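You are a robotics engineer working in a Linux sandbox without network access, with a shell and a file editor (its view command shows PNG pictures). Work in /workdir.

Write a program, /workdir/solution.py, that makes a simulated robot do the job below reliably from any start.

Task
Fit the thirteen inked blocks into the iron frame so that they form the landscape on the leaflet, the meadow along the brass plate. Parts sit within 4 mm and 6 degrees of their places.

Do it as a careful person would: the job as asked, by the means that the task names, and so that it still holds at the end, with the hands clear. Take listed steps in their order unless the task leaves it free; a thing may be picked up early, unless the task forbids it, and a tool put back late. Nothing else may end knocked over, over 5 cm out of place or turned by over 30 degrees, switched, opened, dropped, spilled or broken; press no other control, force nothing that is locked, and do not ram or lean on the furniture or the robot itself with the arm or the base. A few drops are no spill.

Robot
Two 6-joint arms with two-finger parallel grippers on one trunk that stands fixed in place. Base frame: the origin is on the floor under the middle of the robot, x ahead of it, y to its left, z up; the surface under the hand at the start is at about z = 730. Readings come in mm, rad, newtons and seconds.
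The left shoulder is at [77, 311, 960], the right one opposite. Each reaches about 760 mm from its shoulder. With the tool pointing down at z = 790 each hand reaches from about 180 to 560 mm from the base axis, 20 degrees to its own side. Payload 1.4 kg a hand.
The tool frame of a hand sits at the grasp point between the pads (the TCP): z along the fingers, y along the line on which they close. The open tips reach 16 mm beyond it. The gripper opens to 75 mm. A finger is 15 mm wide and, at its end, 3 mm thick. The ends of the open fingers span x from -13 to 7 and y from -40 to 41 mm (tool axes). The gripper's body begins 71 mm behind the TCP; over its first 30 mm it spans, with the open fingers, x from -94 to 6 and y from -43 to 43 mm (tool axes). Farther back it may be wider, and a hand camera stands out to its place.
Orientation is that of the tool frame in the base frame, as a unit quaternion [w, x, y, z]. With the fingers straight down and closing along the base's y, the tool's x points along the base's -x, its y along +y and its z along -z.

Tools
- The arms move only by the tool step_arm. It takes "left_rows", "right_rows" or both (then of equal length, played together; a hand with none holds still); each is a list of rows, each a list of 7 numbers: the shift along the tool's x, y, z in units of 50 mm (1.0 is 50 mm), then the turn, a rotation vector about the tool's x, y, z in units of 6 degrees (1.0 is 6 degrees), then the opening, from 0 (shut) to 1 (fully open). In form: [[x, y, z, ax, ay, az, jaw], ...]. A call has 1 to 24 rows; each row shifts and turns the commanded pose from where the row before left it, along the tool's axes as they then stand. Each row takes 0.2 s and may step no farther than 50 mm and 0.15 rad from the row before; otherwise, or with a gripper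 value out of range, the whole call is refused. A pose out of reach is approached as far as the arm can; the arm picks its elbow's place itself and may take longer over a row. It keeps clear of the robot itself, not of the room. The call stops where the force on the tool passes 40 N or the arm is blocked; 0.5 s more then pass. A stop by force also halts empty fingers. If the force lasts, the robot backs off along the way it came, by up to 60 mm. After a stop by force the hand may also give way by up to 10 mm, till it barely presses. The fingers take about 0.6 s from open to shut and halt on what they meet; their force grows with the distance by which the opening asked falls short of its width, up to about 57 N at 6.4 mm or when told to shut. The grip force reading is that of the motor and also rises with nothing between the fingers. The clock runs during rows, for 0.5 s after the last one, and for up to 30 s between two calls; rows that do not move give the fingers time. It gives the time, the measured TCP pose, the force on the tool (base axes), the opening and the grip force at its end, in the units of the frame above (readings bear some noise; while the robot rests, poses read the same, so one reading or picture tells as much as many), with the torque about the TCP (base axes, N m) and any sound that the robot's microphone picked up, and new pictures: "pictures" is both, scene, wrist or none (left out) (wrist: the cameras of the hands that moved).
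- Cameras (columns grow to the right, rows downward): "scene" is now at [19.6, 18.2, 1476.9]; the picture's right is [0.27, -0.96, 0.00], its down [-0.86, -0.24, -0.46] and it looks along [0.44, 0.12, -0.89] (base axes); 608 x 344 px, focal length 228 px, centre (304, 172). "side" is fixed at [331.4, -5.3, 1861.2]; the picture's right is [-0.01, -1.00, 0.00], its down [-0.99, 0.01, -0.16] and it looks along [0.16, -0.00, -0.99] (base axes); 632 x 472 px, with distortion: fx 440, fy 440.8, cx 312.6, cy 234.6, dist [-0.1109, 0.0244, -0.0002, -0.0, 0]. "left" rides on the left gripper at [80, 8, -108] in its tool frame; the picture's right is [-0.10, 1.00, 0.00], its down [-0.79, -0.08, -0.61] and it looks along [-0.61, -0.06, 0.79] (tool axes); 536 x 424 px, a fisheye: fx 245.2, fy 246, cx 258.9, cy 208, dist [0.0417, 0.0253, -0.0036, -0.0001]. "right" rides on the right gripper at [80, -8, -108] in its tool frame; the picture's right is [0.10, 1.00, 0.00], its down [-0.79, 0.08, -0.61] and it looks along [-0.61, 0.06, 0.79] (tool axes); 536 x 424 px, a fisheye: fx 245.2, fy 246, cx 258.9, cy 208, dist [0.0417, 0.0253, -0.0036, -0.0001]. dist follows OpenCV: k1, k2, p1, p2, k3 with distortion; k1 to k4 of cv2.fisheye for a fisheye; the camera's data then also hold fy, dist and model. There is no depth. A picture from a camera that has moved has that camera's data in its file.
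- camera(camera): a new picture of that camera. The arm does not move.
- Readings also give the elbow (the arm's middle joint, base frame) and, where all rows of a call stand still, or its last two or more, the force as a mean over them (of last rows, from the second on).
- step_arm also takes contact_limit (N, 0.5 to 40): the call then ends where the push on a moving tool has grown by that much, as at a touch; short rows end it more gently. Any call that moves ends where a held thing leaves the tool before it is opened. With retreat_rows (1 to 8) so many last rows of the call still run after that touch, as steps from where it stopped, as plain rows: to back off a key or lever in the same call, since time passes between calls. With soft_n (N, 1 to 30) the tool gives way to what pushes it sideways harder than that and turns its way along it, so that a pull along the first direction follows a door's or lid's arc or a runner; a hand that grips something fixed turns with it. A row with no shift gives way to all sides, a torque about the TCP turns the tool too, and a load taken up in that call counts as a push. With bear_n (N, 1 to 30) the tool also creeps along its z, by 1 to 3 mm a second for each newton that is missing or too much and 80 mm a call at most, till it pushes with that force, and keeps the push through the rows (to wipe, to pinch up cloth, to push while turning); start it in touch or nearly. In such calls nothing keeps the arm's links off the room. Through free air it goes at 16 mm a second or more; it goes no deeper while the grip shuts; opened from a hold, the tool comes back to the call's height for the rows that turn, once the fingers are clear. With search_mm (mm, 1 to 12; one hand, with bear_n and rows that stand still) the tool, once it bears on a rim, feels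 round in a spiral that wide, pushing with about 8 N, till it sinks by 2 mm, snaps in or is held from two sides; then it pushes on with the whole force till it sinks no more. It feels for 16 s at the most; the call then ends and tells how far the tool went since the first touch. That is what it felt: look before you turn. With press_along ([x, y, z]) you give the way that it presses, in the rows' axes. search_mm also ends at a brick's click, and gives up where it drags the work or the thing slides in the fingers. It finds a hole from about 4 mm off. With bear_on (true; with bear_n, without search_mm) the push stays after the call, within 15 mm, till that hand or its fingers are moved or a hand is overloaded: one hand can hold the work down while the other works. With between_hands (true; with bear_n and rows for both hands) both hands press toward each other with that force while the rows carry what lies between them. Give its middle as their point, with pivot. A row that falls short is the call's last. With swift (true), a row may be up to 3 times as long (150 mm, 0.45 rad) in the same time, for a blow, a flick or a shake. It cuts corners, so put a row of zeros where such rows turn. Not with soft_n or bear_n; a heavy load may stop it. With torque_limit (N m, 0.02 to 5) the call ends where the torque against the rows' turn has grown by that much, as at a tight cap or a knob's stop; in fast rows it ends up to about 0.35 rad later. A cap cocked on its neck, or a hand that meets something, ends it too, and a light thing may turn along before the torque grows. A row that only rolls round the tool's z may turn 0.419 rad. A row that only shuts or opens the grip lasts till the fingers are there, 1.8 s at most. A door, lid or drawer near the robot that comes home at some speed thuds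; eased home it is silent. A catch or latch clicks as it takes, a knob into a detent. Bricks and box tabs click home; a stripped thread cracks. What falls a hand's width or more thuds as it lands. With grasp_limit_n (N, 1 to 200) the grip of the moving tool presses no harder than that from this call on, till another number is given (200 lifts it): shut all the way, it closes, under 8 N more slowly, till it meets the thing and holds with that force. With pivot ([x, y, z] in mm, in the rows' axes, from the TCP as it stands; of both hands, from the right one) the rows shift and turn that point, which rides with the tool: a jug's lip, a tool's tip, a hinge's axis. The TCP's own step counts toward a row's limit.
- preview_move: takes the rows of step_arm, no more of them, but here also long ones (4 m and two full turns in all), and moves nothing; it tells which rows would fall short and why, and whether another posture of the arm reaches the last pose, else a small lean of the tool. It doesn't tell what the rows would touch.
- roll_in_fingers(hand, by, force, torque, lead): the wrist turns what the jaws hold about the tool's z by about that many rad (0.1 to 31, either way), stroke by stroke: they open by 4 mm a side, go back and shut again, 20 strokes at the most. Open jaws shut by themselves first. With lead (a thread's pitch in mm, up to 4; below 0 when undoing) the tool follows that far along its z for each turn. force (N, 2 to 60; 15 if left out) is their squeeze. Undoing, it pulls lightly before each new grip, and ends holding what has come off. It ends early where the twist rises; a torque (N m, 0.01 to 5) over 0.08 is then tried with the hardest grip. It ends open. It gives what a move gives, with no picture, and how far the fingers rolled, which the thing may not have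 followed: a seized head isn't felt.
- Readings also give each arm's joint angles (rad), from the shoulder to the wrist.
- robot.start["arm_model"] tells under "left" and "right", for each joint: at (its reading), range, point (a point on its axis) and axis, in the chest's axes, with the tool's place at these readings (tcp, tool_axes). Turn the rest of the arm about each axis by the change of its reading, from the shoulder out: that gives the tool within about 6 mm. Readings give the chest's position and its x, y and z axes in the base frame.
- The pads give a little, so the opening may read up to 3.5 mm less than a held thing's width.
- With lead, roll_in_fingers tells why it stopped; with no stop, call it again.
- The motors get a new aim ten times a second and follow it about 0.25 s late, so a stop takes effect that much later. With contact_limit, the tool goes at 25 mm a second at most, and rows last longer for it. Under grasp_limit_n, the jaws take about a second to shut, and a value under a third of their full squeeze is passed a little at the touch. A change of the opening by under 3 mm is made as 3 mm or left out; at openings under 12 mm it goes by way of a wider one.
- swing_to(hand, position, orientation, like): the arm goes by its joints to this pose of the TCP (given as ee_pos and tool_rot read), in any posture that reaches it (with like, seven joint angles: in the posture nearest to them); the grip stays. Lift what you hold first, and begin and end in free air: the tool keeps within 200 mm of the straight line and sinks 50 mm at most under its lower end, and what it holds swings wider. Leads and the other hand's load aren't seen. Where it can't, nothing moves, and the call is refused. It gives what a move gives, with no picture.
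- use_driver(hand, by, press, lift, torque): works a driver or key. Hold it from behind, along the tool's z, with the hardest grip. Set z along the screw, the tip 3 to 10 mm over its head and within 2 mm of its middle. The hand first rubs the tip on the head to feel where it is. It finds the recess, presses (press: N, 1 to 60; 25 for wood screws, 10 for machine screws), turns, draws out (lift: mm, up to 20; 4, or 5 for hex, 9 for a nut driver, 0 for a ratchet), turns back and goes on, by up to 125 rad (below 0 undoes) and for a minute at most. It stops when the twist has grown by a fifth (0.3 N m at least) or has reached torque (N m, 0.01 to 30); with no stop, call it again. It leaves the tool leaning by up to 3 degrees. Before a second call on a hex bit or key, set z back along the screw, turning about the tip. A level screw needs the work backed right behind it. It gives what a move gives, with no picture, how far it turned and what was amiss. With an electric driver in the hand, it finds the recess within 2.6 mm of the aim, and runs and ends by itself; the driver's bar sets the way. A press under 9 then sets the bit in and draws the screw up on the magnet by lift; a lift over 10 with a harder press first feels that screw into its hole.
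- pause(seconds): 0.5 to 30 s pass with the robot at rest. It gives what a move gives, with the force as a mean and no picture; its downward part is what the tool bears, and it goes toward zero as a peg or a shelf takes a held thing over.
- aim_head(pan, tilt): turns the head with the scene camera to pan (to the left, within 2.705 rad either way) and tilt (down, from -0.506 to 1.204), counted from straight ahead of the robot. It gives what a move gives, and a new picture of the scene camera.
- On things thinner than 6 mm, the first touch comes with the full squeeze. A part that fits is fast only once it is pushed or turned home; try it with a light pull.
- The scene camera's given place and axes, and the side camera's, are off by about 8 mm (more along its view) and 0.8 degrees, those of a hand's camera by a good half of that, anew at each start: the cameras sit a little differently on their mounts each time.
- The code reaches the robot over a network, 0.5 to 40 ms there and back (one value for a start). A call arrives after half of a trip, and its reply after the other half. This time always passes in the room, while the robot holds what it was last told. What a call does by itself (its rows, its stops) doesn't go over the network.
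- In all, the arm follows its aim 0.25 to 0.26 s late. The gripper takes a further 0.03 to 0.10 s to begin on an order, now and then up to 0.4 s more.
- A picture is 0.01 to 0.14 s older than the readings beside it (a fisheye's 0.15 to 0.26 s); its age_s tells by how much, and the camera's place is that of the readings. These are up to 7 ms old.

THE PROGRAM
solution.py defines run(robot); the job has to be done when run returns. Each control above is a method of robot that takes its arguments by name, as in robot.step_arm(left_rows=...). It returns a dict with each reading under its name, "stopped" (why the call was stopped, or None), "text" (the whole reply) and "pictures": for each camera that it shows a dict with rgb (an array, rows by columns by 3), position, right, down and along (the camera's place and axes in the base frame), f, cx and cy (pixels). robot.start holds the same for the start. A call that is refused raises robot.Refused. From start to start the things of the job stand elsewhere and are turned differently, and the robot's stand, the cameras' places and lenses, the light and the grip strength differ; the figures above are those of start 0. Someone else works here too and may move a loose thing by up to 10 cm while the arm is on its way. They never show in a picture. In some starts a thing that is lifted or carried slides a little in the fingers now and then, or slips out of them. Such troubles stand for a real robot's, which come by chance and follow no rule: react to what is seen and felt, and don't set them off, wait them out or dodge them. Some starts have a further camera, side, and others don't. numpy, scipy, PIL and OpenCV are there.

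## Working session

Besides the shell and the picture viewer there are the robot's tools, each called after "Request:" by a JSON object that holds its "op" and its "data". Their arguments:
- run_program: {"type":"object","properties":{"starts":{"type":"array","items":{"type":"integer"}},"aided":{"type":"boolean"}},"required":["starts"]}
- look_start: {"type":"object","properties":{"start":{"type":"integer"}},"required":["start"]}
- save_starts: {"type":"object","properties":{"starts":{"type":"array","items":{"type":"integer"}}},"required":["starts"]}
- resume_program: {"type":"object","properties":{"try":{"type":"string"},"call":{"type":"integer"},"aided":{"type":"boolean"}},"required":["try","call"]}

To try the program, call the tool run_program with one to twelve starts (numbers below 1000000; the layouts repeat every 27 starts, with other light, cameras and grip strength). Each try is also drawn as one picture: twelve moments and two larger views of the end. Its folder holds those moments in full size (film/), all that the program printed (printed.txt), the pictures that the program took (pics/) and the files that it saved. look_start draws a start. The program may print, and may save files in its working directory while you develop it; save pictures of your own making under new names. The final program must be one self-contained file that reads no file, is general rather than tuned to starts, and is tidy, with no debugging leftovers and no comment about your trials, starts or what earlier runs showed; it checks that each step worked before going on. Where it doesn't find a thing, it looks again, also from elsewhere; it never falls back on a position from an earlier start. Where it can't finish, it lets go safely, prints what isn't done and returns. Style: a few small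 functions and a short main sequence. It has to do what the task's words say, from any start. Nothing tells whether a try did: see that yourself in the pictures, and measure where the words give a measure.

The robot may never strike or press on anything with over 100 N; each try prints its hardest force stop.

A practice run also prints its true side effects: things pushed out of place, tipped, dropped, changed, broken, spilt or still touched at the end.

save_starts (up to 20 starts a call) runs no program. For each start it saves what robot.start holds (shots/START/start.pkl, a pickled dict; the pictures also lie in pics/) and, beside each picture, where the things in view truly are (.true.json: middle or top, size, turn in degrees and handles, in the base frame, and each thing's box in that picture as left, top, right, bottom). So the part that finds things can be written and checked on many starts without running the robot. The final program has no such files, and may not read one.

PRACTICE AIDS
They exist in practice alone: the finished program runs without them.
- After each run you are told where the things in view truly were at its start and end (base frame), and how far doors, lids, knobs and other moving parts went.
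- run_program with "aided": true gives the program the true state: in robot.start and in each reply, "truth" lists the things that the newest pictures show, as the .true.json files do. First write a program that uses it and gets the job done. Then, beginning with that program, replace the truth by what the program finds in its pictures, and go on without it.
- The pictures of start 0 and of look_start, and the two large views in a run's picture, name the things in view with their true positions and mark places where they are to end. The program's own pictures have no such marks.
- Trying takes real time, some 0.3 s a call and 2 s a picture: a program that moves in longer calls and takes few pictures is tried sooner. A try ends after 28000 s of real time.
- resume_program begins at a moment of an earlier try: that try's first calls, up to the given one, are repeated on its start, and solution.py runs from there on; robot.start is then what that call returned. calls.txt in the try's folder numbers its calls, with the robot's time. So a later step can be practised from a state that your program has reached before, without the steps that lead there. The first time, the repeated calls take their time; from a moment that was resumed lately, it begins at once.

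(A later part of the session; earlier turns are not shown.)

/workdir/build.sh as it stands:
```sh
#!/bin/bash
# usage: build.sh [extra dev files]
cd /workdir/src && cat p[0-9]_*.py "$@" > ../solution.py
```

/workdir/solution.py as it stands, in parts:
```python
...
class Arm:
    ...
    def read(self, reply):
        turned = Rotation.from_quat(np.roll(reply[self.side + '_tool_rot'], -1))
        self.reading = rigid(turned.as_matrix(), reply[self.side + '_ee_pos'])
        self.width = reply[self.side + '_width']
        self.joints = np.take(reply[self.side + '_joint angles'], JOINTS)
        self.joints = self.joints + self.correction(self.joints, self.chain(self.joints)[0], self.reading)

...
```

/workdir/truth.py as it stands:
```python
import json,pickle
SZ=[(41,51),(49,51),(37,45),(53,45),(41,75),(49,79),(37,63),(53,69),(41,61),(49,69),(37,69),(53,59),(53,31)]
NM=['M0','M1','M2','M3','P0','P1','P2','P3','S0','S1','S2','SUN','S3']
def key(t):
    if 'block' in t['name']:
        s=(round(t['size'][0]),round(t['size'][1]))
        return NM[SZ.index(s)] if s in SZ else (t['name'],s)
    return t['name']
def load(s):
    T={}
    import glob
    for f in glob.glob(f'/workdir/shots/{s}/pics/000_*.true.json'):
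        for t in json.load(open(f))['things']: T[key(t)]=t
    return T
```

```bash
cd /workdir && cat src/p8*.py src/p9*.py
```

```text
# ---------------------------------------------------------------- handling

def confirm(scene, arm, block):
    """Measure a block anew from where the hand is."""
    view, before = scene.look(arm), scene.poses[block]
    if block not in scene.spot_blocks(arm, view) and not (block in scene.poses and scene.follow(arm, view, block)):
        scene.forget(block, before[:3, 3])
        raise Setback(f'the {block.name} is not where it was')
    if norm(to_step(inv(before) @ scene.poses[block]) * MISS_SCALE) > 25:
        raise Setback(f'the {block.name} has moved')


def above(pose, grip):
    """The hand's pose for travelling over this place, higher for a block that is turned over."""
    return shift(z=55 * rights(grip)) @ overhead(pose @ grip)


def approach(scene, arm, block, hand, opening):
    """Bring the fingertips down to just above a block; hand is their goal in its axes."""
    ready(scene, arm)
    arm.opening = min(opening, OPEN)
    arm.move(above(scene.poses[block], hand))
    confirm(scene, arm, block)
    arm.move(shift(z=17) @ scene.poses[block] @ hand, 4, 10)
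    confirm(scene, arm, block)


def pick(scene, arm, block, grip):
    """Take a block and lift it; gives its pose in the hand's axes."""
    width = span(block, grip)
    approach(scene, arm, block, grip, width + LEEWAY)
    for _ in range(4):
        arm.move(scene.poses[block] @ grip, (3, 3, 1.2), 8)
        confirm(scene, arm, block)
        miss = (scene.poses[block] @ grip - arm.hand()) @ [0, 0, 16, 1]
        note('down', miss[:3])
        if abs(miss[2]) < 1.6 and norm(miss) < 6:
            break
    if abs(miss[2]) > 3.5:
        raise Setback(f'the fingers do not get round the {block.name}')
    pose, arm.load = scene.poses[block], (block, grip)
    held = inv(arm.hand()) @ pose
    scene.forget(block, pose[:3, 3])
    arm.set_opening(0)
    note('picked', arm.width - width)
    if abs(arm.width + 1 - width) > 2.5:
        arm.let_go(width + LEEWAY)
        raise Setback(f'the fingers missed the {block.name}')
    arm.rise()
    if rights(grip):
        arm.move(above(pose, grip))
    return held


def set_aside(scene, arm):
    """Put the held block down on a free place, looking at that place first."""
    block, grip = arm.load
    for _ in range(3):
        pose = choose_clearing(scene, arm, block, grip)
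        note('aside', pose[:3, 3], np.degrees(np.arccos(pose[2, 2])), np.degrees(np.arccos(-(pose @ grip)[2, 2])))
        arm.move(above(pose, grip))
        scene.spot_blocks(arm, scene.look(arm))
        scene.forget(block, pose[:3, 3])
        if not scene.blocks_near(pose[:3, 3], 65):
            break
    arm.move(shift(z=14) @ pose @ grip, pace=15)
    arm.press(shift(z=-4) @ pose @ grip)
    arm.let_go(span(block, grip) + LEEWAY, back=30 * rights(grip))


def drag(scene, arm, block, touch, ways, hook=False):
    """Set the fingertips on or behind a block and draw it by these shifts."""
    approach(scene, arm, block, touch, 0 if hook else 16)
    hand = scene.poses[block] @ shift(z=-12 if hook else -20) @ touch
    scene.forget(block, scene.poses[block][:3, 3] + ways[-1])
    arm.press(hand)
    for start, end in zip([np.zeros(3), *ways], ways):
        arm.trace(shift(*np.linspace(start, end, int(norm(end - start) / 7) + 3).T) @ hand)
    arm.rise()
    arm.set_opening(OPEN)


def fetch(scene, block):
    """Draw a block that can't be gripped where it lies to where it can."""
    hook = min(norm(scene.poses[block][:2, 3] - arm.points[0, :2]) for arm in scene.arms) > 500
    arm, touch, yaw = choose_touch(scene, block, hook)
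    turns = yaw + np.pi + np.radians(np.arange(-30, 31, 15) if hook else np.arange(0, 360, 15))
    way = choose_way(scene, arm, block, touch, turns)
    note('DRAG', block.name, arm.side, hook, np.degrees(np.arccos(-touch[2, 2])), scene.poses[block][:3, 3], way)
    drag(scene, arm, block, touch, [way], hook)


def study_hold(scene, arm, block, held):
    """Measure the frame anew, and give the held block's pose in the hand's axes."""
    view, hand = scene.look(arm), inv(arm.mount) @ arm.tips
    sighting = track(view, block, hand @ held, spread([2.5, 4, 3], [5, 2, 2]), {FRAME: scene.seen_by(arm)[FRAME]})
    if sighting.match < .55:
        raise Setback(f'the {block.name} does not show well in the fingers')
    if not scene.follow(arm, view, FRAME, cover={block: sighting.pose}):
        scene.frame_lost = True
        raise Setback('the frame is not where it was')
    return inv(hand) @ sighting.pose


def finger_depth(held):
    """How far the fingertips reach below the face of a block that has this pose in the hand's axes."""
    return -apply(inv(held), [[7, 0, 16], [-8, 0, 16]])[:, 2].min()


def insert(scene, arm, block, held):
    """Slide the held block against its neighbours, which stand above the frame's wall, and let it down."""
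    def over(x, y, z):
        return scene.seat(block) @ shift(x, y, z) @ inv(held)

    def offset():
        return to_step(inv(scene.seat(block)) @ arm.hand() @ held)

    slope, middle = outward(block.outline)[0], (WALL - FLOOR + HEIGHT) / 2
    clear, pushes = (-6, 6 * (slope[0] - 1) / slope[1]), np.array([(8, 3), (3, -10), (8, -6)])
    if block.column < 3:
        early = pushes if block.row else [(8, clear[1])]
    else:
        early = [(-5, -9)] if block.row == 3 else []
    arm.move(overhead(over(*clear, 0)))
    held = study_hold(scene, arm, block, held)
    for _ in range(2):
        arm.move(over(*clear, HEIGHT + 8), 3, 12)
        held = study_hold(scene, arm, block, held)
        note('near', offset(), finger_depth(held))
        if not 1 < finger_depth(held) < 11:
            raise Setback(f'the {block.name} sits badly in the fingers')
        arm.move(over(*clear, middle), (3, 3, 2), 8)
        note('mid', offset())
        for push in early:
            arm.press(over(*push, middle))
        note('early', offset())
        low = finger_depth(held) - (2 if block.column < 3 else 4)
        arm.press(over(*np.clip([clear, *early][-1], [-6, -4], [5, 12]), low - 3 * bool(len(early))))
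        note('low', offset())
        for vigour in 1, 1.5:
            for push in pushes * vigour:
                arm.press(over(*push, low))
            held = study_hold(scene, arm, block, held)
            x, y, z = offset()[:3]
            note('seen', offset())
            if x > 4 or y < -4.5 or z > middle:
                break
            if max(-x, y) < 2.5 * vigour:
                return arm.let_go(block.width + LEEWAY)
    raise Setback(f'the {block.name} does not go in')


def advance(scene, block):
    """Take a block one step on: into its place if that can be done, else to where it is easier to take."""
    if scene.frame_lost:
        find_frame(scene, *overview(scene))
    if block not in scene.poses:
        return search(scene, block)
    if scene.poses[block][2, 2] < UPRIGHT:
        arm, grip = choose_righting(scene, block)
        note('RIGHT', block.name, arm.side, scene.poses[block][:3, 3], np.degrees(np.arccos(scene.poses[block][2, 2])), np.degrees(np.arccos(-(scene.poses[block] @ grip)[2, 2])))
        pick(scene, arm, block, grip)
        return set_aside(scene, arm)
    miss = to_step(inv(scene.seat(block)) @ scene.poses[block])
    choice = choose_grip(scene, block)
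    if norm(miss[:2]) < 12 and abs(miss[5]) < .25 and (choice is None or scene.setbacks % 3 < 2):
        arm, touch, _ = choose_touch(scene, block, False)
        note('RUB', miss)
        ways = np.array([[12, 2, 0], [2, -14, 0], [10, -8, 0]]) - miss[:3] * [1, 1, 0]
        drag(scene, arm, block, touch, ways @ scene.poses[FRAME][:3, :3].T)
    elif choice is None:
        return fetch(scene, block)
    else:
        arm, grip, direct = choice
        note('plan', block.name, arm.side, direct, np.degrees(np.arcsin(-grip[2, 0])), scene.poses[block][:3, 3])
        held = pick(scene, arm, block, grip)
        if not direct:
            return set_aside(scene, arm)
        insert(scene, arm, block, held)
    scene.forget(block, scene.seat(block)[:3, 3])
    check_seat(scene, arm, scene.look(arm), block)
    if block not in FRAME.blocks:
        raise Setback(f'the {block.name} does not lie flat in its place')


def recover(scene):
    """Get both hands free and above the things after a setback."""
    for arm in scene.arms:
        if not arm.parked or arm.holds():
            arm.resume()
        if arm.holds():
            if scene.frame_lost:
                find_frame(scene, *overview(scene))
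            ready(scene, arm)
            set_aside(scene, arm)
        elif arm.opening == 0:
            if arm.load:
                scene.forget(arm.load[0], arm.hand()[:3, 3])
            arm.set_opening(OPEN)


# ---------------------------------------------------------------- the job

def persist(scene, step, is_done=lambda: True, setbacks=3):
    """Repeat a step until it has worked, recovering from setbacks in between."""
    scene.setbacks, shaken = 0, False
    for _ in range(3 * setbacks):
        try:
            if shaken:
                recover(scene)
            shaken = False
            step()
            if is_done():
                return
        except (Setback, scene.robot.Refused) as setback:
            print(f'Setback: {setback}.')
            note('SETBACK', setback)
            scene.setbacks, shaken = scene.setbacks + 1, True
            if scene.setbacks == setbacks:
                break
    raise Setback('too many tries')


def inspect(scene):
    """Look at the whole landscape, and strike from it the blocks that aren't there."""
    if scene.frame_lost:
        find_frame(scene, *overview(scene))
    for arm in sorted(scene.arms, key=lambda arm: arm.parked):
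        view = look_at(scene, arm, scene.poses[FRAME][:3, 3], 190)
        if view and scene.follow(arm, view, FRAME):
            for block in BLOCKS:
                if not view.shows_ink(block, scene.seen_by(arm)[FRAME] @ block.snug):
                    scene.forget(block, scene.seat(block)[:3, 3])
            return
    scene.frame_lost = True
    raise Setback('the frame is not where it was')


def withdraw(scene):
    recover(scene)
    for arm in scene.arms:
        arm.park()


def run(robot):
    scene = Scene(robot)
    with suppress(Setback):
        persist(scene, lambda: survey(scene))
        for _ in range(3):
            for block in BLOCKS:
                if block not in FRAME.blocks:
                    persist(scene, lambda: advance(scene, block), lambda: block in FRAME.blocks, 12)
            persist(scene, lambda: inspect(scene))
            if len(FRAME.blocks) == len(BLOCKS):
                break
    with suppress(Setback):
        persist(scene, lambda: withdraw(scene))
    missing = [block.name for block in BLOCKS if block not in FRAME.blocks]
    print('Not fitted: ' + ', '.join(missing) + '.' if missing else 'All thirteen blocks lie in the frame.')
```

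```bash
cd /workdir && cat src/p4*.py
```

```text
# ---------------------------------------------------------------- pictures

NUDGES = to_pose(np.vstack([np.zeros(6), np.eye(6) * 1e-4]))


class View:
    """One picture; free marks the pixels that show the room rather than the hand."""

    def __init__(self, picture):
        self.lens = picture
        self.rgb = cv2.GaussianBlur(picture['rgb'].astype(np.float32), (0, 0), .6)
        self.centre = np.array([picture['cx'], picture['cy']])
        self.focus = np.array([picture['f'], picture.get('fy', picture['f'])])
        self.free = np.zeros(self.rgb.shape[:2], np.uint8)
        self.free[3:-3, 3:-3] = 1

    def radius(self, angle):
        k = self.lens.get('dist', np.zeros(4))
        if self.lens.get('model') == 'fisheye':
            return angle * np.polyval([*k[3::-1], 1], np.minimum(angle, 1.6) ** 2)
        slope = np.tan(np.minimum(angle, 1.2))
        return slope * np.polyval([k[1], k[0], 1], slope ** 2)

    def project(self, points):
        off = norm(points[..., :2], axis=-1, keepdims=True) + 1e-9
        return self.centre + self.focus * points[..., :2] / off * self.radius(np.arctan2(off, points[..., 2:]))

    def rays(self, pixels):
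        flat, angles = (pixels - self.centre) / self.focus, np.linspace(0, 1.2, 300)
        off = norm(flat, axis=-1, keepdims=True) + 1e-9
        angle = np.interp(off, self.radius(angles), angles)
        return np.concatenate([flat / off * np.sin(angle), np.cos(angle)], -1)

    def on_level(self, eye, pixels, z):
        rays = self.rays(pixels) @ eye[:3, :3].T
        return eye[:3, 3] + rays * (z - eye[2, 3]) / np.minimum(rays[..., 2:], -1e-3)

    def pixels(self, poses, points):
        """Where points of a thing show, and how that changes with its pose."""
        shown = self.project(apply(poses[..., None, :, :] @ NUDGES, points))
        return shown[..., 0, :, :], np.moveaxis(shown[..., 1:, :, :] - shown[..., :1, :, :], -3, -1) / 1e-4

    def sample(self, image, pixels, mode=cv2.INTER_LINEAR):
        flat = pixels.reshape(len(pixels), -1, 2).astype(np.float32)
        return cv2.remap(image, flat, None, mode).reshape(pixels.shape[:-1] + image.shape[2:])

    def is_free(self, pixels):
        return self.sample(self.free, pixels, cv2.INTER_NEAREST) > 0

    def mask_hand(self, hand, width, margin):
        """Rule out the fingers and the gripper's body; hand is its pose in the camera's axes."""
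        taken = np.ones_like(self.free)
        cv2.circle(taken, self.centre.astype(int), int(1.14 * self.focus[0]), 0, -1)
        taken[int(self.project(apply(hand, [[0, 0, -48]]))[0, 1]):] = 1
        for side in 1, -1:
            corners = self.project(apply(hand, (FINGER + [0, width / 2, 0]) * [1, side, 1]))
            cv2.fillConvexPoly(taken, cv2.convexHull(corners.round().astype(np.int32)), 1)
        self.free[cv2.dilate(taken, np.ones((2 * margin + 1,) * 2, np.uint8)) > 0] = 0

    def blueness(self, hull):
        red, green, blue = self.rgb[cv2.fillConvexPoly(np.zeros_like(self.free), hull, 1) > 0].T
        return np.mean((blue > 1.25 * red) & (blue > green))

    def tinted(self, low, high, pale):
        hue, saturation, value = cv2.split(cv2.cvtColor(self.rgb / 255, cv2.COLOR_RGB2HSV))
        return ((hue > low) & (hue < high) & (saturation > pale) & (value > .14)) * self.free

    def inked(self, block):
        return np.max([self.tinted(*tint) for ink, *tint in INKS if ink == block.ink], 0)

    def shows_ink(self, block, pose):
        """Whether the face of a block in this pose has its ink, as far as it is in sight."""
        pixels = self.project(apply(pose, rim(block.outline * .7, 0, 1, 3)[:, :3]))
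        return np.mean(self.sample(self.inked(block), pixels, cv2.INTER_NEAREST) | ~self.is_free(pixels)) > .25

    def patches(self, least):
        """The inked patches of at least so many pixels: ink, outline, and whether it is whole."""
        inside = cv2.erode(self.free, np.ones((3, 3), np.uint8))
        for ink, *tint in INKS:
            mask = self.tinted(*tint)
            for step in cv2.MORPH_CLOSE, cv2.MORPH_OPEN:
                mask = cv2.morphologyEx(mask, step, np.ones((3, 3), np.uint8))
            for outline in cv2.findContours(mask, cv2.RETR_EXTERNAL, cv2.CHAIN_APPROX_NONE)[0]:
                hull = cv2.convexHull(outline)
                if cv2.contourArea(hull) >= least and len(hull) >= 4:
                    yield ink, hull, inside[outline[:, 0, 1], outline[:, 0, 0]].mean() > .9


FINGER = np.array([[6, 0, 18], [6, 3, 18], [-5, 0, 16], [-14, 0, 2], [-45, 0, -50], [7, 0, -50], [7, 26, -50], [7, 23, -36]])


def hidden(points, eye, solid):
    """Which of the points the convex solid hides from the eye."""
    room, speed = solid[:, 3] - .3 - solid[:, :3] @ eye, (points - eye) @ solid[:, :3].T
    part = room / np.where(np.abs(speed) < 1e-9, 1e-9, speed)
    return np.where(speed < 0, part, 0).max(1) < np.minimum(np.where(speed >= 0, part, 1).min(1), 1)


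def visible_edges(view, thing, pose, others):
    points = apply(pose, thing.edges[:, :3])
    shown = view.is_free(view.project(points))
    for other, place in {**others, thing: pose}.items():
        if norm(place[:3, 3] - pose[:3, 3]) < 220:
            back = inv(place)
            for solid in other.solids:
                shown &= ~hidden(apply(back, points), back[:3, 3], solid)
    return thing.edges[shown]


def contrast(view, pixels, normals, steps):
    """How sharply the colour changes across an edge, at these steps to its side."""
    along = np.multiply.outer([-1.5, 0, 1.5], normals[:, ::-1] * [1, -1]).transpose(1, 0, 2)
    spots = pixels[:, None, None] + steps[:, None, None] * normals[:, None, None] + along[:, None]
    before, after = (view.sample(view.rgb, spots + side * normals[:, None, None]).mean(2) for side in (-.6, .6))
    return norm(after - before, axis=-1) / np.sqrt((after + before).mean(-1) / 2 + 20)


def edge_lines(view, pose, edges):
    pixels, slopes = view.pixels(pose, edges[:, :3])
    along = np.einsum('nij,nj->ni', slopes[..., :3], edges[:, 3:6])
    normals = along[:, ::-1] * [-1, 1] / norm(along, axis=1)[:, None]
    return pixels, normals, np.einsum('ni,nij->nj', normals, slopes)


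def edge_offsets(view, pixels, normals, reach, inked):
    """How far aside the picture shows each edge point, and how clearly (0 to 1).

    An inked edge has ink on its inner side, unlike the far edge of a dark seam.
    """
    steps = np.arange(-reach - .5, reach + .6, .5)
    change = contrast(view, pixels, normals, steps)
    before, here, after = change[:, :-2], change[:, 1:-1], change[:, 2:]
    merit = ((here >= before) & (here > after)) * np.sqrt(here) * np.exp(-(steps[1:-1] / reach) ** 2)
    inner = view.sample(view.rgb, pixels[:, None] + (steps[1:-1, None] - 1) * normals[:, None]).max(-1) + 1
    merit *= np.minimum(inner / inner[:, :2].max(1, keepdims=True), 1) ** (2 * inked[:, None])
    best = np.arange(len(merit)), merit.argmax(1)
    fine = (before - after)[best] / np.minimum((before - 2 * here + after)[best], -1e-6) / 4
    clear = (merit[best] > 0) * np.clip((here[best] - .2) / .8, 0, 1)
    return steps[1:-1][best[1]] + np.clip(fine, -.5, .5), clear


class Sighting:
    """A thing's pose in a camera's axes, fitted to its edges in one picture."""

    def __init__(self, view, thing, start, expected, doubt, others):
        self.thing, self.pose, self.match, self.shown, self.score = thing, start, 0., 0., -9.
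        belief = inv(doubt)
        for reach in 4, 3, 2, 2:
            edges = visible_edges(view, thing, self.pose, others)
            faced = thing is FRAME or self.pose[:3, 2] @ self.pose[:3, 3] < -.3 * norm(self.pose[:3, 3])
            main = edges[:, 6] >= faced
            if main.sum() < 10:
                self.match, self.score = 0., -9.
                return
            pixels, normals, slopes = edge_lines(view, self.pose, edges)
            offsets, clear = edge_offsets(view, pixels, normals, reach, main & faced & (thing is not FRAME))
            back, step = to_step(inv(self.pose) @ expected), np.zeros(6)
            for scale in reach * np.array([.6, .4, .3, .25]):
                weights = edges[:, 6] * clear / (1 + ((offsets - slopes @ step) / scale) ** 2)
                self.information = 2 * slopes.T @ (slopes * weights[:, None])
                step = np.linalg.solve(self.information + belief, 2 * slopes.T @ (weights * offsets) + belief @ back)
            self.pose = self.pose @ to_pose(step)
            agree = clear * np.exp(-((offsets - slopes @ step) / .8) ** 2)
            self.match, self.shown = agree[main].mean(), main.sum() / (thing.edges[:, 6] == 1).sum()
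            self.score = np.average(agree, weights=edges[:, 6]) - .01 * (back - step) @ belief @ (back - step)


def recognise(view, eye, doubt, ink, hull, choices, others):
    """Sightings of the blocks that an inked patch may be, the likeliest first."""
    corners = cv2.approxPolyN(hull.astype(np.float32), 4).reshape(4, 2)
    flat = view.on_level(eye, corners, TOPS)[:, :2] @ [1, 1j]
    if np.imag(np.conj(flat[1] - flat[0]) * (flat[2] - flat[1])) < 0:
        corners, flat = corners[::-1], flat[::-1]
    guesses, pond = [], ink == 'meadow' and view.blueness(hull) > .04
    for block in (block for block in choices if block.ink == ink and (block is POND) == pond):
        order = (np.arange(4)[:, None] + np.arange(4)) % 4
        yaws = np.angle((flat[order] - flat.mean()) @ (block.outline @ [1, -1j]))
        expected = inv(eye) @ shift(flat.mean().real, flat.mean().imag, TOPS) @ turn('z', yaws)
        poses, belief = expected, inv(doubt)
        for _ in range(5):
            pixels, slopes = view.pixels(poses, at_height(block.outline, 0))
            miss, slopes = (corners[order] - pixels).reshape(4, 8, 1), slopes.reshape(4, 8, 6)
            back, across = to_step(inv(poses) @ expected)[..., None], slopes.swapaxes(1, 2)
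            poses = poses @ to_pose(np.linalg.solve(across @ slopes + belief, across @ miss + belief @ back)[..., 0])
        costs = (miss ** 2).sum((1, 2)) + (back * (belief @ back)).sum((1, 2))
        guesses += [(costs[i], block, poses[i], expected[i]) for i in range(4)]
    guesses.sort(key=lambda guess: guess[0])
    sightings = [Sighting(view, block, pose, expected, doubt, others)
                 for cost, block, pose, expected in guesses[:4] if cost < min(guesses[0][0] + 40, 150)]
    return sorted((s for s in sightings if s.match > 0), key=lambda s: -s.score)


def likely_poses(view, edges, pose, doubt):
    """Poses near the given one that lay these edges on strong contrasts, by a random search from coarse to fine."""
    pixels, normals, slopes = edge_lines(view, pose, edges)
    table = np.minimum(contrast(view, pixels, normals, np.arange(-40., 41)), 2) * edges[:, 6:] / edges[:, 6].sum()
    root, random = np.linalg.cholesky(doubt), np.random.default_rng(0)
    slopes, best = slopes @ root, np.zeros((40, 6))
    for blur, count in (3, 60), (3, 30), (2, 30), (2, 30), (1.2, 30), (1.2, 30), (.8, 30):
        stride = np.linalg.cholesky(inv(np.eye(6) / 2 + bool(best.any()) * slopes.T @ slopes / len(slopes) / blur ** 2))
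        draws = best[:, None] + random.normal(size=(40, count, 6)) @ stride.T * np.linspace(0, 1, count)[:, None] ** .5
        columns = np.clip(draws @ slopes.T + 40.5, 0, 80).astype(int)
        merit = cv2.GaussianBlur(table, (19, 1), blur)[np.arange(len(edges)), columns].sum(-1) - .003 * (draws ** 2).sum(-1)
        best = draws[range(40), merit.argmax(1)]
    chosen = []
    for draw in best[np.argsort(-merit.max(1))]:
        if all(np.abs(slopes @ (draw - other)).mean() > 1 for other in chosen):
            chosen.append(draw)
    return pose @ to_pose(np.array(chosen[:4]) @ root.T)


def track(view, thing, expected, doubt, others):
    """The best sighting of a thing near where it is expected."""
    best = Sighting(view, thing, expected, expected, doubt, others)
    for centre in expected, None:
        centre = best.pose if centre is None else centre
        edges = visible_edges(view, thing, centre, others)
        if len(edges) >= 10 and best.match < .9:
            best = max([best] + [Sighting(view, thing, start, expected, doubt, others)
                                 for start in likely_poses(view, edges, centre, doubt)], key=lambda s: s.score)
    return best


def clues(view, block, blur):
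    """An image of the edges' directions (as doubled angles), of wood and of the block's ink."""
    slopes = cv2.Sobel(view.rgb, -1, 1, 0) + 1j * cv2.Sobel(view.rgb, -1, 0, 1)
    edges = -(slopes ** 2).sum(-1) / (view.rgb.mean(-1) + 20) * view.free
    edges /= np.abs(edges) + 30
    image = np.dstack([edges.real * blur, edges.imag * blur, view.tinted(*WOOD), view.inked(block)])
    return cv2.GaussianBlur(image.astype(np.float32), (0, 0), blur)


def likeness(view, image, block, poses):
    """How well the edges and colours of a block in each of these poses agree with the clues."""
    corners = view.project(apply(poses, block.corners)).astype(np.float32)[:, FACES]
    sides = np.roll(corners, -1, 2) - corners
    along = sides @ np.complex64([1, 1j])
    areas = np.maximum(np.imag(np.conj(along) * np.roll(along, 1, 2)).sum(2), 0)
    lengths = np.abs(along) * (areas[..., None] > 400)
    found = sum(view.sample(image, corners + part * sides) for part in (.2, .5, .8)) / 3
    edges = np.real((found[..., 0] - 1j * found[..., 1]) * along ** 2) / (np.abs(along) ** 2 + 1)
    colours = view.sample(image, .6 * corners + .4 * corners.mean(2, keepdims=True)).mean(2)[:, range(6), [2, 2, 2, 2, 3, 2]]
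    return (edges * lengths).sum((1, 2)) / (lengths.sum((1, 2)) + 1) + (colours * areas).sum(1) / (areas.sum(1) + 1)


def strew(view, eye, block, random, count=30000):
    """Random poses of a block resting on one of its faces where a picture shows edges and its colours."""
    image, pixels = clues(view, block, 3), np.dstack(np.indices(view.free.shape)[::-1]).reshape(-1, 2)
    odds = cv2.blur(norm(image[..., :2], axis=-1), (25, 25)) * image[..., 2:].max(-1) ** 4 + 1e-6
    odds = odds.ravel() * (view.rays(pixels) @ eye[2, :3] < -.6)
    rests = np.array([block.resting(down) for down in block.solids[0][:, :3]])[random.integers(6, size=count)]
    heights = apply(rests, [block.corners.mean(0)])[..., 2]
    levels = random.choice([TABLE, TABLE + 8, TABLE + 13, TOPS + 8], (count, 1)) + heights
    spots = view.on_level(eye, random.choice(pixels, count, p=odds / odds.sum()), levels)
    turns = to_pose(random.normal(size=(count, 6)) * [0, 0, 0, .15, .15, 0]) @ turn('z', random.uniform(0, 2 * np.pi, count))
    poses = inv(eye) @ shift(*spots.T) @ turns @ shift(z=-heights[:, 0]) @ rests
    return poses[np.argsort(-likeness(view, image, block, poses))[:150]]


def hunt(view, eye, block, others):
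    """The best sighting of a block that may lie anyhow and among others, if there is a good one."""
    def merit(sighting):
        flat = ((eye @ sighting.pose)[2, :3] @ block.solids[0][:, :3].T).min() < -.985
        return sighting.score + likeness(view, image, block, sighting.pose[None])[0] / 2 + .1 * flat

    def possible(poses):
        corners = apply(poses, block.corners)
        core = .6 * corners + .4 * corners.mean(-2, keepdims=True)
        return (apply(eye, corners)[..., 2].min(-1) > TABLE - 16) & (clearance(others, core).min(-1) > -1)

    random = np.random.default_rng(0)
    poses = np.vstack([strew(view, eye, block, random) for _ in range(6)])
    for blur in 3, 3, 2, 2, 2, 1.4, 1.4:
        steps = random.normal(size=(len(poses), 25, 6)) * [1, 1, 1, .05, .05, .05] * np.linspace(0, blur, 25)[:, None]
        image, drawn = clues(view, block, blur), poses[:, None] @ to_pose(steps)
        likes = likeness(view, image, block, drawn.reshape(-1, 4, 4)).reshape(-1, 25)
        poses = drawn[range(len(poses)), likes.argmax(1)]
    poses = poses[np.argsort(-likes.max(1))]
    sightings = [Sighting(view, block, pose, pose, spread(6, 8), others) for pose in poses[possible(poses)][:60]]
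    return max((s for s in sightings if s.shown > .7 and merit(s) > 1.7 and possible(s.pose)), key=merit, default=None)


def brass_lead(view, pose):
    """How much more like brass the plate's place looks than the wall across from it."""
    plate = at_height(np.c_[np.linspace(-25, 25, 11), np.full(11, np.mean(BRASS[2:]))], WALL + 1)
    pixels = view.project(apply(pose, [plate, plate * [-1, -1, 1]]))
    colours, free = view.sample(view.rgb, pixels), view.is_free(pixels)
    gold = ((colours[..., 0] - colours[..., 2]) / (colours.mean(-1) + 30) * free).sum(1) / (free.sum(1) + .1)
    return gold[0] - gold[1]


def outline_frame(view, eye):
    """The frame's rough pose: where a ring of its size is darkest against its surroundings."""
    xs, ys = np.arange(120., 800, 3), np.arange(-400., 400, 3)
    pixels = view.project(apply(inv(eye), np.dstack(np.broadcast_arrays(xs[:, None], ys, TOPS - 10))))
    light, free = view.sample(view.rgb, pixels).max(2), view.is_free(pixels)
    usual = np.median(light[free])
    light = np.where(free, np.clip(light / usual, .5, .9), .8)
    grid, best = np.dstack(np.mgrid[-53:54, -53:54]) * 3., []
    for yaw in np.radians(np.arange(0, 180, 3)):
        beyond = (np.abs(grid @ turn('z', yaw)[:2, :2]) - FRAME.outline[2]).max(2)
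        outside, ring = np.abs(beyond - 9) < 6, np.abs(beyond + 7) < 6
        merit = cv2.filter2D(light, -1, outside / outside.sum() - ring / ring.sum())[40:-40, 40:-40]
        i, j = np.unravel_index(merit.argmax(), merit.shape)
        best.append((merit[i, j], xs[i + 40], ys[j + 40], yaw))
    merit, x, y, yaw = max(best)
    return shift(x, y, TOPS - 19) @ turn('z', yaw)


def find_tips(arm, views):
    """Where the fingertips sit against the camera, from pictures with the hand open."""
    light = np.log(np.percentile([view.rgb.max(2) for view in views], 80, axis=0).astype(np.float32) + 10)
    wedge = cv2.fillConvexPoly(np.ones((25, 25), np.float32), np.int32([[11, 7], [13, 7], [16, 15], [16, 24], [0, 24]]), 0)
    rays = []
    for side in -1, 1:
        u, v = views[0].project(apply(inv(arm.mount), [TIP * [1, side, 1]]))[0].astype(int)
        merit = cv2.matchTemplate(light[v - 37:v + 48, u - 42:u + 43], wedge[:, ::-side].copy(), cv2.TM_CCOEFF_NORMED)
        peak = cv2.minMaxLoc(cv2.resize(merit, None, fx=9, fy=9, interpolation=cv2.INTER_CUBIC))[3]
        rays.append(arm.mount[:3, :3] @ views[0].rays((np.array(peak) - 4) / 9 + [u - 30, v - 30]))
    lengths = np.linalg.lstsq(np.c_[-rays[0], rays[1]], [0, 2 * TIP[1], 0])[0]
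    return shift(*arm.mount[:3, 3] + lengths @ rays / 2 - TIP * [1, 0, 1])


TIP = np.array([4.4, 40.3, 18.8])
```

```bash
cd /workdir && cat src/p5*.py src/p6*.py src/x_dev.py src/x_fault.py
```

```text
# ---------------------------------------------------------------- the scene

LOOSE = spread([40, 40, 12], [10, 10, 40])
SIGHTING_ERROR = spread(.2, .2)


class Scene:
    """Where the things are and how the arms err, kept up to date by a Kalman filter."""

    def __init__(self, robot):
        self.robot, self.arms = robot, [Arm(robot, 'left'), Arm(robot, 'right')]
        owners, sizes = [*self.arms, FRAME, *BLOCKS], [len(ARM_DOUBT)] * 2 + [6] * (len(BLOCKS) + 1)
        self.slots = {owner: slice(end - size, end) for owner, size, end in zip(owners, sizes, np.cumsum(sizes))}
        self.doubt = block_diag(ARM_DOUBT, ARM_DOUBT, *[LOOSE] * (len(BLOCKS) + 1))
        self.poses, self.clearings, self.hints = {}, [], {}
        self.frame_lost, self.setbacks = True, 0
        self.last_seen_from = {arm: arm.joints for arm in self.arms}

    def look(self, arm):
        view = View(arm.snapshot())
        margin = 3 if arm.tips_known else 12
        view.mask_hand(inv(arm.mount) @ arm.tips, arm.width, margin)
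        if not arm.tips_known:
            arm.open_views.append(view)
        keep = .97 * np.exp(-norm(arm.joints - self.last_seen_from[arm]) / .5)
        rest = slice(self.slots[arm].stop - 6, self.slots[arm].stop)
        self.last_seen_from[arm] = arm.joints
        arm.errors[-6:] *= keep
        self.doubt[rest] *= keep
        self.doubt[:, rest] *= keep
        self.doubt[rest, rest] += (1 - keep ** 2) * WANDER
        for thing in self.poses:
            self.unsettle(thing, spread(.1, .05))
        return view

    def unsettle(self, thing, doubt):
        self.doubt[self.slots[thing], self.slots[thing]] += doubt

    def put(self, thing, pose, doubt):
        """Start afresh with a thing at this pose."""
        slot = self.slots[thing]
        self.doubt[slot], self.doubt[:, slot] = 0, 0
        self.doubt[slot, slot], self.poses[thing] = doubt, pose

    def forget(self, block, spot):
        """Give up a block's pose; it is to be looked for round this spot."""
        self.poses.pop(block, None)
        FRAME.fill([other for other in FRAME.blocks if other is not block])
        self.hints[block] = np.array([spot[0], spot[1], TOPS])

    def knows(self, block):
        return block in self.poses or block in FRAME.blocks

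    def seat(self, block):
        return self.poses[FRAME] @ block.snug

    def expect(self, arm, thing):
        """A thing's pose in the arm's camera, its covariance, and its Jacobian by the state."""
        eye, slopes = arm.eye()
        pose, jacobian = inv(eye) @ self.poses[thing], np.zeros((6, len(self.doubt)))
        jacobian[:, self.slots[arm]], jacobian[:, self.slots[thing]] = -adjoint(inv(pose)) @ slopes, np.eye(6)
        return pose, jacobian @ self.doubt @ jacobian.T, jacobian

    def learn(self, arm, sighting):
        """Take a sighting in, unless it is far from what was expected."""
        pose, doubt, jacobian = self.expect(arm, sighting.thing)
        miss = to_step(inv(pose) @ sighting.pose)
        weight = inv(doubt + SIGHTING_ERROR + inv(sighting.information + 1e-6 * np.eye(6)))
        if miss @ weight @ miss > 40:
            return False
        link = self.doubt @ jacobian.T
        change = link @ weight @ miss
        self.doubt -= link @ weight @ link.T
        self.doubt = (self.doubt + self.doubt.T) / 2
        for each in self.arms:
            each.errors += change[self.slots[each]]
        for thing in self.poses:
            self.poses[thing] = self.poses[thing] @ to_pose(change[self.slots[thing]])
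        return True

    def seen_by(self, arm):
        back = inv(arm.eye()[0])
        return {thing: back @ pose for thing, pose in self.poses.items()}

    def spot_blocks(self, arm, view):
        """Take in the loose blocks that a picture shows plainly; gives those."""
        spotted = []
        for ink, hull, whole in sorted(view.patches(300), key=lambda patch: -cv2.contourArea(patch[1])):
            eye = arm.eye()[0]
            spot = view.on_level(eye, hull.mean(0), TOPS)[0]
            if not whole or norm(spot - eye[:3, 3]) > 350 or set(self.blocks_near(spot, 25)) & set(spotted):
                continue
            choices = [block for block in BLOCKS if block not in spotted]
            best, *rivals = recognise(view, eye, LOOSE, ink, hull, choices, {}) or [None]
            if best is None or best.score < .78 or best.thing in FRAME.blocks:
                continue
            block, pose = best.thing, eye @ best.pose
            if block not in self.poses or not self.learn(arm, best):
                if best.shown < .9 or any(rival.score > best.score - .04 for rival in rivals):
                    continue
                for other in self.blocks_near(pose[:3, 3], 20):
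                    self.forget(other, pose[:3, 3])
                self.put(block, shift(*pose[:2, 3], TOPS) @ turn('z', yaw_of(pose)), LOOSE)
                self.learn(arm, best)
            spotted.append(block)
        return spotted

    def blocks_near(self, spot, distance):
        return [block for block in BLOCKS if block in self.poses and norm(self.poses[block][:2, 3] - spot[:2]) < distance]

    def follow(self, arm, view, thing, cover={}):
        """Find a known thing in a picture again, if need be well off its place; gives the sighting if it is good."""
        pose, doubt, _ = self.expect(arm, thing)
        others = {**self.seen_by(arm), **cover}
        sighting = track(view, thing, pose, doubt + spread(2, .4), others)
        if sighting.match < .7:
            farther = track(view, thing, pose, doubt + spread(10, 1.5), others)
            sighting = farther if farther.match > sighting.match + .1 else sighting
        if sighting.match > .5 and sighting.shown > .15:
            if self.learn(arm, sighting):
                return sighting
            self.unsettle(thing, spread(8, 1))
            if sighting.match > .6 and self.learn(arm, sighting):
                return sighting

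# ---------------------------------------------------------------- looking round

def ready(scene, arm):
    for other in scene.arms:
        if other is not arm:
            other.park()


def look_at(scene, arm, spot, height=200., aside=0.):
    """A picture of a spot, which shows above the fingers; None if the arm can't get one."""
    hands = pointing_down(arm.heading(spot) + aside, np.radians([0, 10, 20, 25, 30, 35, 40]))
    eyes = hands @ arm.mount
    rays = eyes[:, :3, :3] @ [0, -.34, .94]
    hands[:, :3, 3] = spot + rays * height / rays[:, 2:] - eyes[:, :3, 3]
    hands[:, 0, 3] += np.maximum(200 - (hands @ arm.mount)[:, 0, 3], 0)
    joints, miss = arm.solve(hands, .05)
    reached = (miss < .3) & (arm.room(joints) > 12)
    if reached.any():
        ready(scene, arm)
        try:
            arm.move(hands[reached.argmax()])
            return scene.look(arm)
        except Setback:
            arm.resume()


def overview(scene):
    """A picture from the head with the arms out of the way, and the camera's pose."""
    for arm in scene.arms:
        arm.park()
    view = View(scene.robot.aim_head(pan=0, tilt=1.05)['pictures']['scene'])
    return view, camera_pose(view.lens)


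def inked_spots(view, eye):
    spots = []
    for _, hull, _ in view.patches(20):
        spot = view.on_level(eye, hull.mean(0), TOPS)[0]
        if 170 < spot[0] < 745 and abs(spot[1]) < 560 and cv2.contourArea(hull) < 700:
            if all(norm(spot - other) > 25 for other in spots):
                spots.append(spot)
    return spots


def find_frame(scene, view, eye):
    """Take the frame's rough pose from the head's picture, then measure it with the hands' cameras."""
    pose = outline_frame(view, eye)
    if FRAME in scene.poses and pose[:2, 0] @ scene.poses[FRAME][:2, 0] < 0:
        pose = pose @ turn('z', np.pi)
    pose = track(view, FRAME, inv(eye) @ pose, spread([4, 4, 6], 2), {}).pose
    scene.put(FRAME, eye @ pose, spread([12, 12, 10], 2))
    leads = [brass_lead(view, pose)]
    for arm in scene.arms:
        for aside in (-.7, .7, 0) if not arm.holds() else ():
            view = look_at(scene, arm, scene.poses[FRAME][:3, 3], 240, aside)
            if view:
                scene.spot_blocks(arm, view)
                sighting = scene.follow(arm, view, FRAME)
                leads += [brass_lead(view, sighting.pose)] if sighting else []
    if len(leads) < 2:
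        raise Setback('the frame is nowhere to be seen')
    if sum(leads) < 0 and not FRAME.blocks:
        scene.put(FRAME, scene.poses[FRAME] @ turn('z', np.pi), spread(3, 1))
    scene.frame_lost = False


def survey(scene):
    """Find the blocks and the frame, and get to know the arms on the way."""
    view, eye = overview(scene)
    for arm in scene.arms:
        for spot in sorted(inked_spots(view, eye), key=lambda spot: -abs(spot[1])):
            close = spot[1] * arm.sign > 0 and look_at(scene, arm, spot)
            if close:
                scene.spot_blocks(arm, close)
    find_frame(scene, view, eye)
    for arm in scene.arms:
        arm.tips, arm.tips_known = find_tips(arm, arm.open_views), True
    scene.clearings = [pose[:3, 3] for block, pose in scene.poses.items() if block is not FRAME and pose[2, 2] > .997]


def check_seat(scene, arm, view, block):
    """Note from a picture whether a block lies flat in its place or loose near it."""
    scene.follow(arm, view, FRAME, cover={block: scene.seen_by(arm)[FRAME] @ block.snug})
    others = scene.seen_by(arm)
    sighting = track(view, block, others[FRAME] @ block.snug, spread([3, 3, 4], [6, 6, 3]), others)
    pose, corners = inv(others[FRAME]) @ sighting.pose, at_height(block.outline, 0)
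    miss = apply(inv(block.snug) @ pose, corners) - corners
    note('after', to_step(inv(block.snug) @ pose), sighting.match, np.abs(miss[:, 2]).max())
    if sighting.match > .5 and view.shows_ink(block, sighting.pose):
        if np.abs(miss[:, 2]).max() < 7 and norm(miss[:, :2].mean(0)) < 3.5 + min(scene.setbacks, 2):
            FRAME.fill([*FRAME.blocks, block])
        elif sighting.match > .6:
            scene.put(block, scene.poses[FRAME] @ pose, spread(2, 3))


def check_anyhow(scene, arm, view, block):
    """Note a block that lies tumbled or among others, if a picture from another side bears it out."""
    eye = arm.eye()[0]
    first = hunt(view, eye, block, scene.seen_by(arm))
    if first:
        scene.put(block, eye @ first.pose, spread(15, 10))
        scene.learn(arm, first)
        view = next(filter(None, (look_at(scene, arm, scene.poses[block][:3, 3], aside=aside) for aside in (-.6, 1.2, 0))), None)
        second = view and scene.follow(arm, view, block)
        note('anyhow', scene.poses[block][:3, 3], np.degrees(np.arccos(scene.poses[block][2, 2])), first.score, second and second.score)
        if not second or second.score < .75 or second.shown < .6:
            del scene.poses[block]


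def search(scene, block):
    """Look for a block where it last was, in its place, wherever ink shows, then all over the table."""
    def spots():
        yield from [hint, seat]
        yield from (spot for spot in inked_spots(*overview(scene)) if not scene.blocks_near(spot, 30))
        yield from sorted((np.array([x, y, TOPS]) for y in np.linspace(-450, 450, 7) for x in (260, 400, 540, 680)),
                          key=lambda spot: norm(spot - hint))

    seat = scene.seat(block)[:3, 3]
    hint = scene.hints.get(block, seat)
    for spot in spots():
        for aside in 0, .6:
            for arm in sorted(scene.arms, key=lambda arm: -arm.sign * spot[1] - 500 * (not arm.parked)):
                view = look_at(scene, arm, spot, 220, aside)
                if view:
                    scene.spot_blocks(arm, view)
                    for check in [check_seat, check_anyhow] if norm(spot - seat) < 30 else [check_anyhow]:
                        if not scene.knows(block):
                            check(scene, arm, view, block)
                    break
            if scene.knows(block):
                return
    raise Setback(f'the {block.name} is nowhere to be seen')

import pickle,time,sys,traceback
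sys.path.insert(0,'/workdir')
import truth as _truth
np.set_printoptions(precision=1,suppress=True,linewidth=200,sign=' ')
SHORT=dict(zip(BLOCKS,'M3 M2 M1 M0 P3 P2 P1 P0 SUN S3 S2 S1 S0'.split())); SHORT[FRAME]='F'
BY={v:k for k,v in SHORT.items()}
NOTES=open('notes.txt','w'); LOG=[]; TRUE={}; STATE={'pics':0}
def note(*a):
    def f(x):
        if isinstance(x,np.ndarray) and x.shape==(6,): return str(x*[1,1,1,57.3,57.3,57.3])
        return '%.2f'%x if isinstance(x,float) else str(x)
    print(*[f(x) for x in a],file=NOTES,flush=True)
def true_offset(b):
    if 'iron frame' not in TRUE or SHORT[b] not in TRUE: return None
    f,t=TRUE['iron frame'],TRUE[SHORT[b]]; c=(b.outline.min(0)+b.outline.max(0))/2
    F=shift(*f['centre'][:2],f['centre'][2]-8.3)@turn('z',np.radians(f['yaw']))
    B=shift(*t['centre'])@turn('z',np.radians(t['yaw']))@shift(-c[0],-c[1],11)
    s=to_step(inv(F@b.snug)@B); return np.r_[s[:3],t.get('tilt',0),np.degrees(s[5])]
_look=Scene.look
def look(self,arm):
    def snap():
        r=self.robot.camera(camera=arm.side); STATE['pics']+=1
        for t in r.get('truth',[]): TRUE[_truth.key(t)]=t
        return r['pictures'][arm.side]
    arm.snapshot=snap
    v=_look(self,arm); LOG.append(dict(side=arm.side,pic=v.lens,free=np.packbits(v.free),tracks=[],truth=dict(TRUE),joints=arm.joints,width=arm.width,errors=arm.errors.copy(),tips=arm.tips,poses={SHORT[k]:p for k,p in self.poses.items()})); return v
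Scene.look=look
_track=track
def track(view,thing,expected,doubt,others):
    g=_track(view,thing,expected,doubt,others)
    if LOG and LOG[-1]['pic'] is view.lens:
        LOG[-1]['tracks'].append((SHORT[thing],expected,doubt,{SHORT[k]:p for k,p in others.items()},g.pose,g.match,g.shown)); LOG[-1].setdefault('seated',[SHORT[b] for b in FRAME.blocks])
        b=STATE.get('block')
        note('    track',len(LOG)-1,SHORT[thing],'%.2f %.2f'%(g.match,g.shown),to_step(inv(expected)@g.pose),*(['TRUE',true_offset(b)] if thing is FRAME and b else []))
    return g
_play=Arm.play
def play(self,aims,**o):
    step=self.robot.step_arm
    class R:
        def step_arm(_,**k):
            r=step(**k)
            if r['stopped'] or 'short by' in r['text'] or 'sound' in r['text'].lower(): note('REPLY',[l for l in r['text'].split('\n') if 'stop' in l.lower() or 'short' in l or 'sound' in l.lower()])
            return r
    rb=self.robot; self.robot=R()
    try: _play(self,aims,**o)
    finally: self.robot=rb
Arm.play=play
GL=[]; _glide=Arm.glide
def glide(self,goal,pace=30.,free=True):
    a=dict(side=self.side,start=self.joints,goal=goal,lag=self.lag.copy(),free=free,pic=len(LOG),aim0=self.aim); GL.append(a)
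    try: _glide(self,goal,pace,free)
    finally: a.update(aim=self.aim,joints=self.joints,reading=self.reading)
Arm.glide=glide
_advance=advance
def advance(scene,block):
    if STATE.get('block') is not block: STATE['block']=block; STATE['t']=time.time()
    _advance(scene,block)
    if block in FRAME.blocks: note('DONE',SHORT[block],scene.setbacks,true_offset(block),int(time.time()-STATE['t']))
_survey=survey
def survey(scene):
    _survey(scene); note('missing',[SHORT[b] for b in BLOCKS if b not in scene.poses])
_run=run
def run(robot):
    t0=time.time()
    try: _run(robot)
    except KeyboardInterrupt: print('ABORTED')
    finally:
        pickle.dump(LOG,open('log.pkl','wb')); pickle.dump(GL,open('gl.pkl','wb')); print('real',int(time.time()-t0),STATE['pics'])

RNG=np.random.default_rng(); FAULT={'armed':False,'frame':True,'last':None}
_insert=insert
def insert(scene,arm,block,held):
    FAULT['armed']=len(FRAME.blocks)>0 and RNG.random()<.55 and scene.setbacks==0
    if not FAULT['armed'] and FAULT['frame'] and len(FRAME.blocks)>=RNG.integers(2,14):
        FAULT['frame']=False; a=RNG.uniform(0,6.3); note('FAULT frame')
        scene.poses[FRAME]=scene.poses[FRAME]@shift(70*np.cos(a),70*np.sin(a))@turn('z',RNG.uniform(-.3,.3))
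    _insert(scene,arm,block,held)
_play2=Arm.play
def play(self,aims,**o):
    if FAULT['armed'] and self.holds() and len(aims)>5:
        FAULT['armed']=False; k=int(len(aims)*RNG.uniform(.45,.95)); b=self.load[0]
        real=self.robot; w=(b.width+12)/OPEN
        class R:
            def step_arm(_,**kw):
                rows=kw[self.side+'_rows'][:k+2]
                for r in rows[k-1:]: r[6]=min(w,1)
                return real.step_arm(**{self.side+'_rows':rows})
        self.robot=R()
        try: _play2(self,aims[:22],**o)
        finally: self.robot=real
        r=real.step_arm(**{self.side+'_rows':[[0,0,0,0,0,0,0]]*3}); self.read(r); self.aim=self.joints
        FAULT['last']=b; note('FAULT drop',SHORT[b],k,len(aims),len(LOG)); raise Setback('dropped on purpose')
    _play2(self,aims,**o)
Arm.play=play
_search=search
def search(scene,block):
    n=len(LOG); _la=look_at
    def la(*a,**k):
        if len(LOG)-n>24: 
            t=TRUE[SHORT[block]]; note('LOST',SHORT[block],t['centre'],t.get('tilt',0)); raise KeyboardInterrupt
        return _la(*a,**k)
    globals()['look_at']=la
    try: _search(scene,block)
    finally: globals()['look_at']=_la
    if FAULT['last'] is block:
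        t=TRUE[SHORT[block]]; note('FOUND',SHORT[block],len(LOG),len(LOG)-n,t['centre'],t.get('tilt',0))
```

```bash
cd /workdir && ./build.sh x_dev.py x_fault.py && python -c "import ast;ast.parse(open('solution.py').read())"
```

```text
(no output)
```

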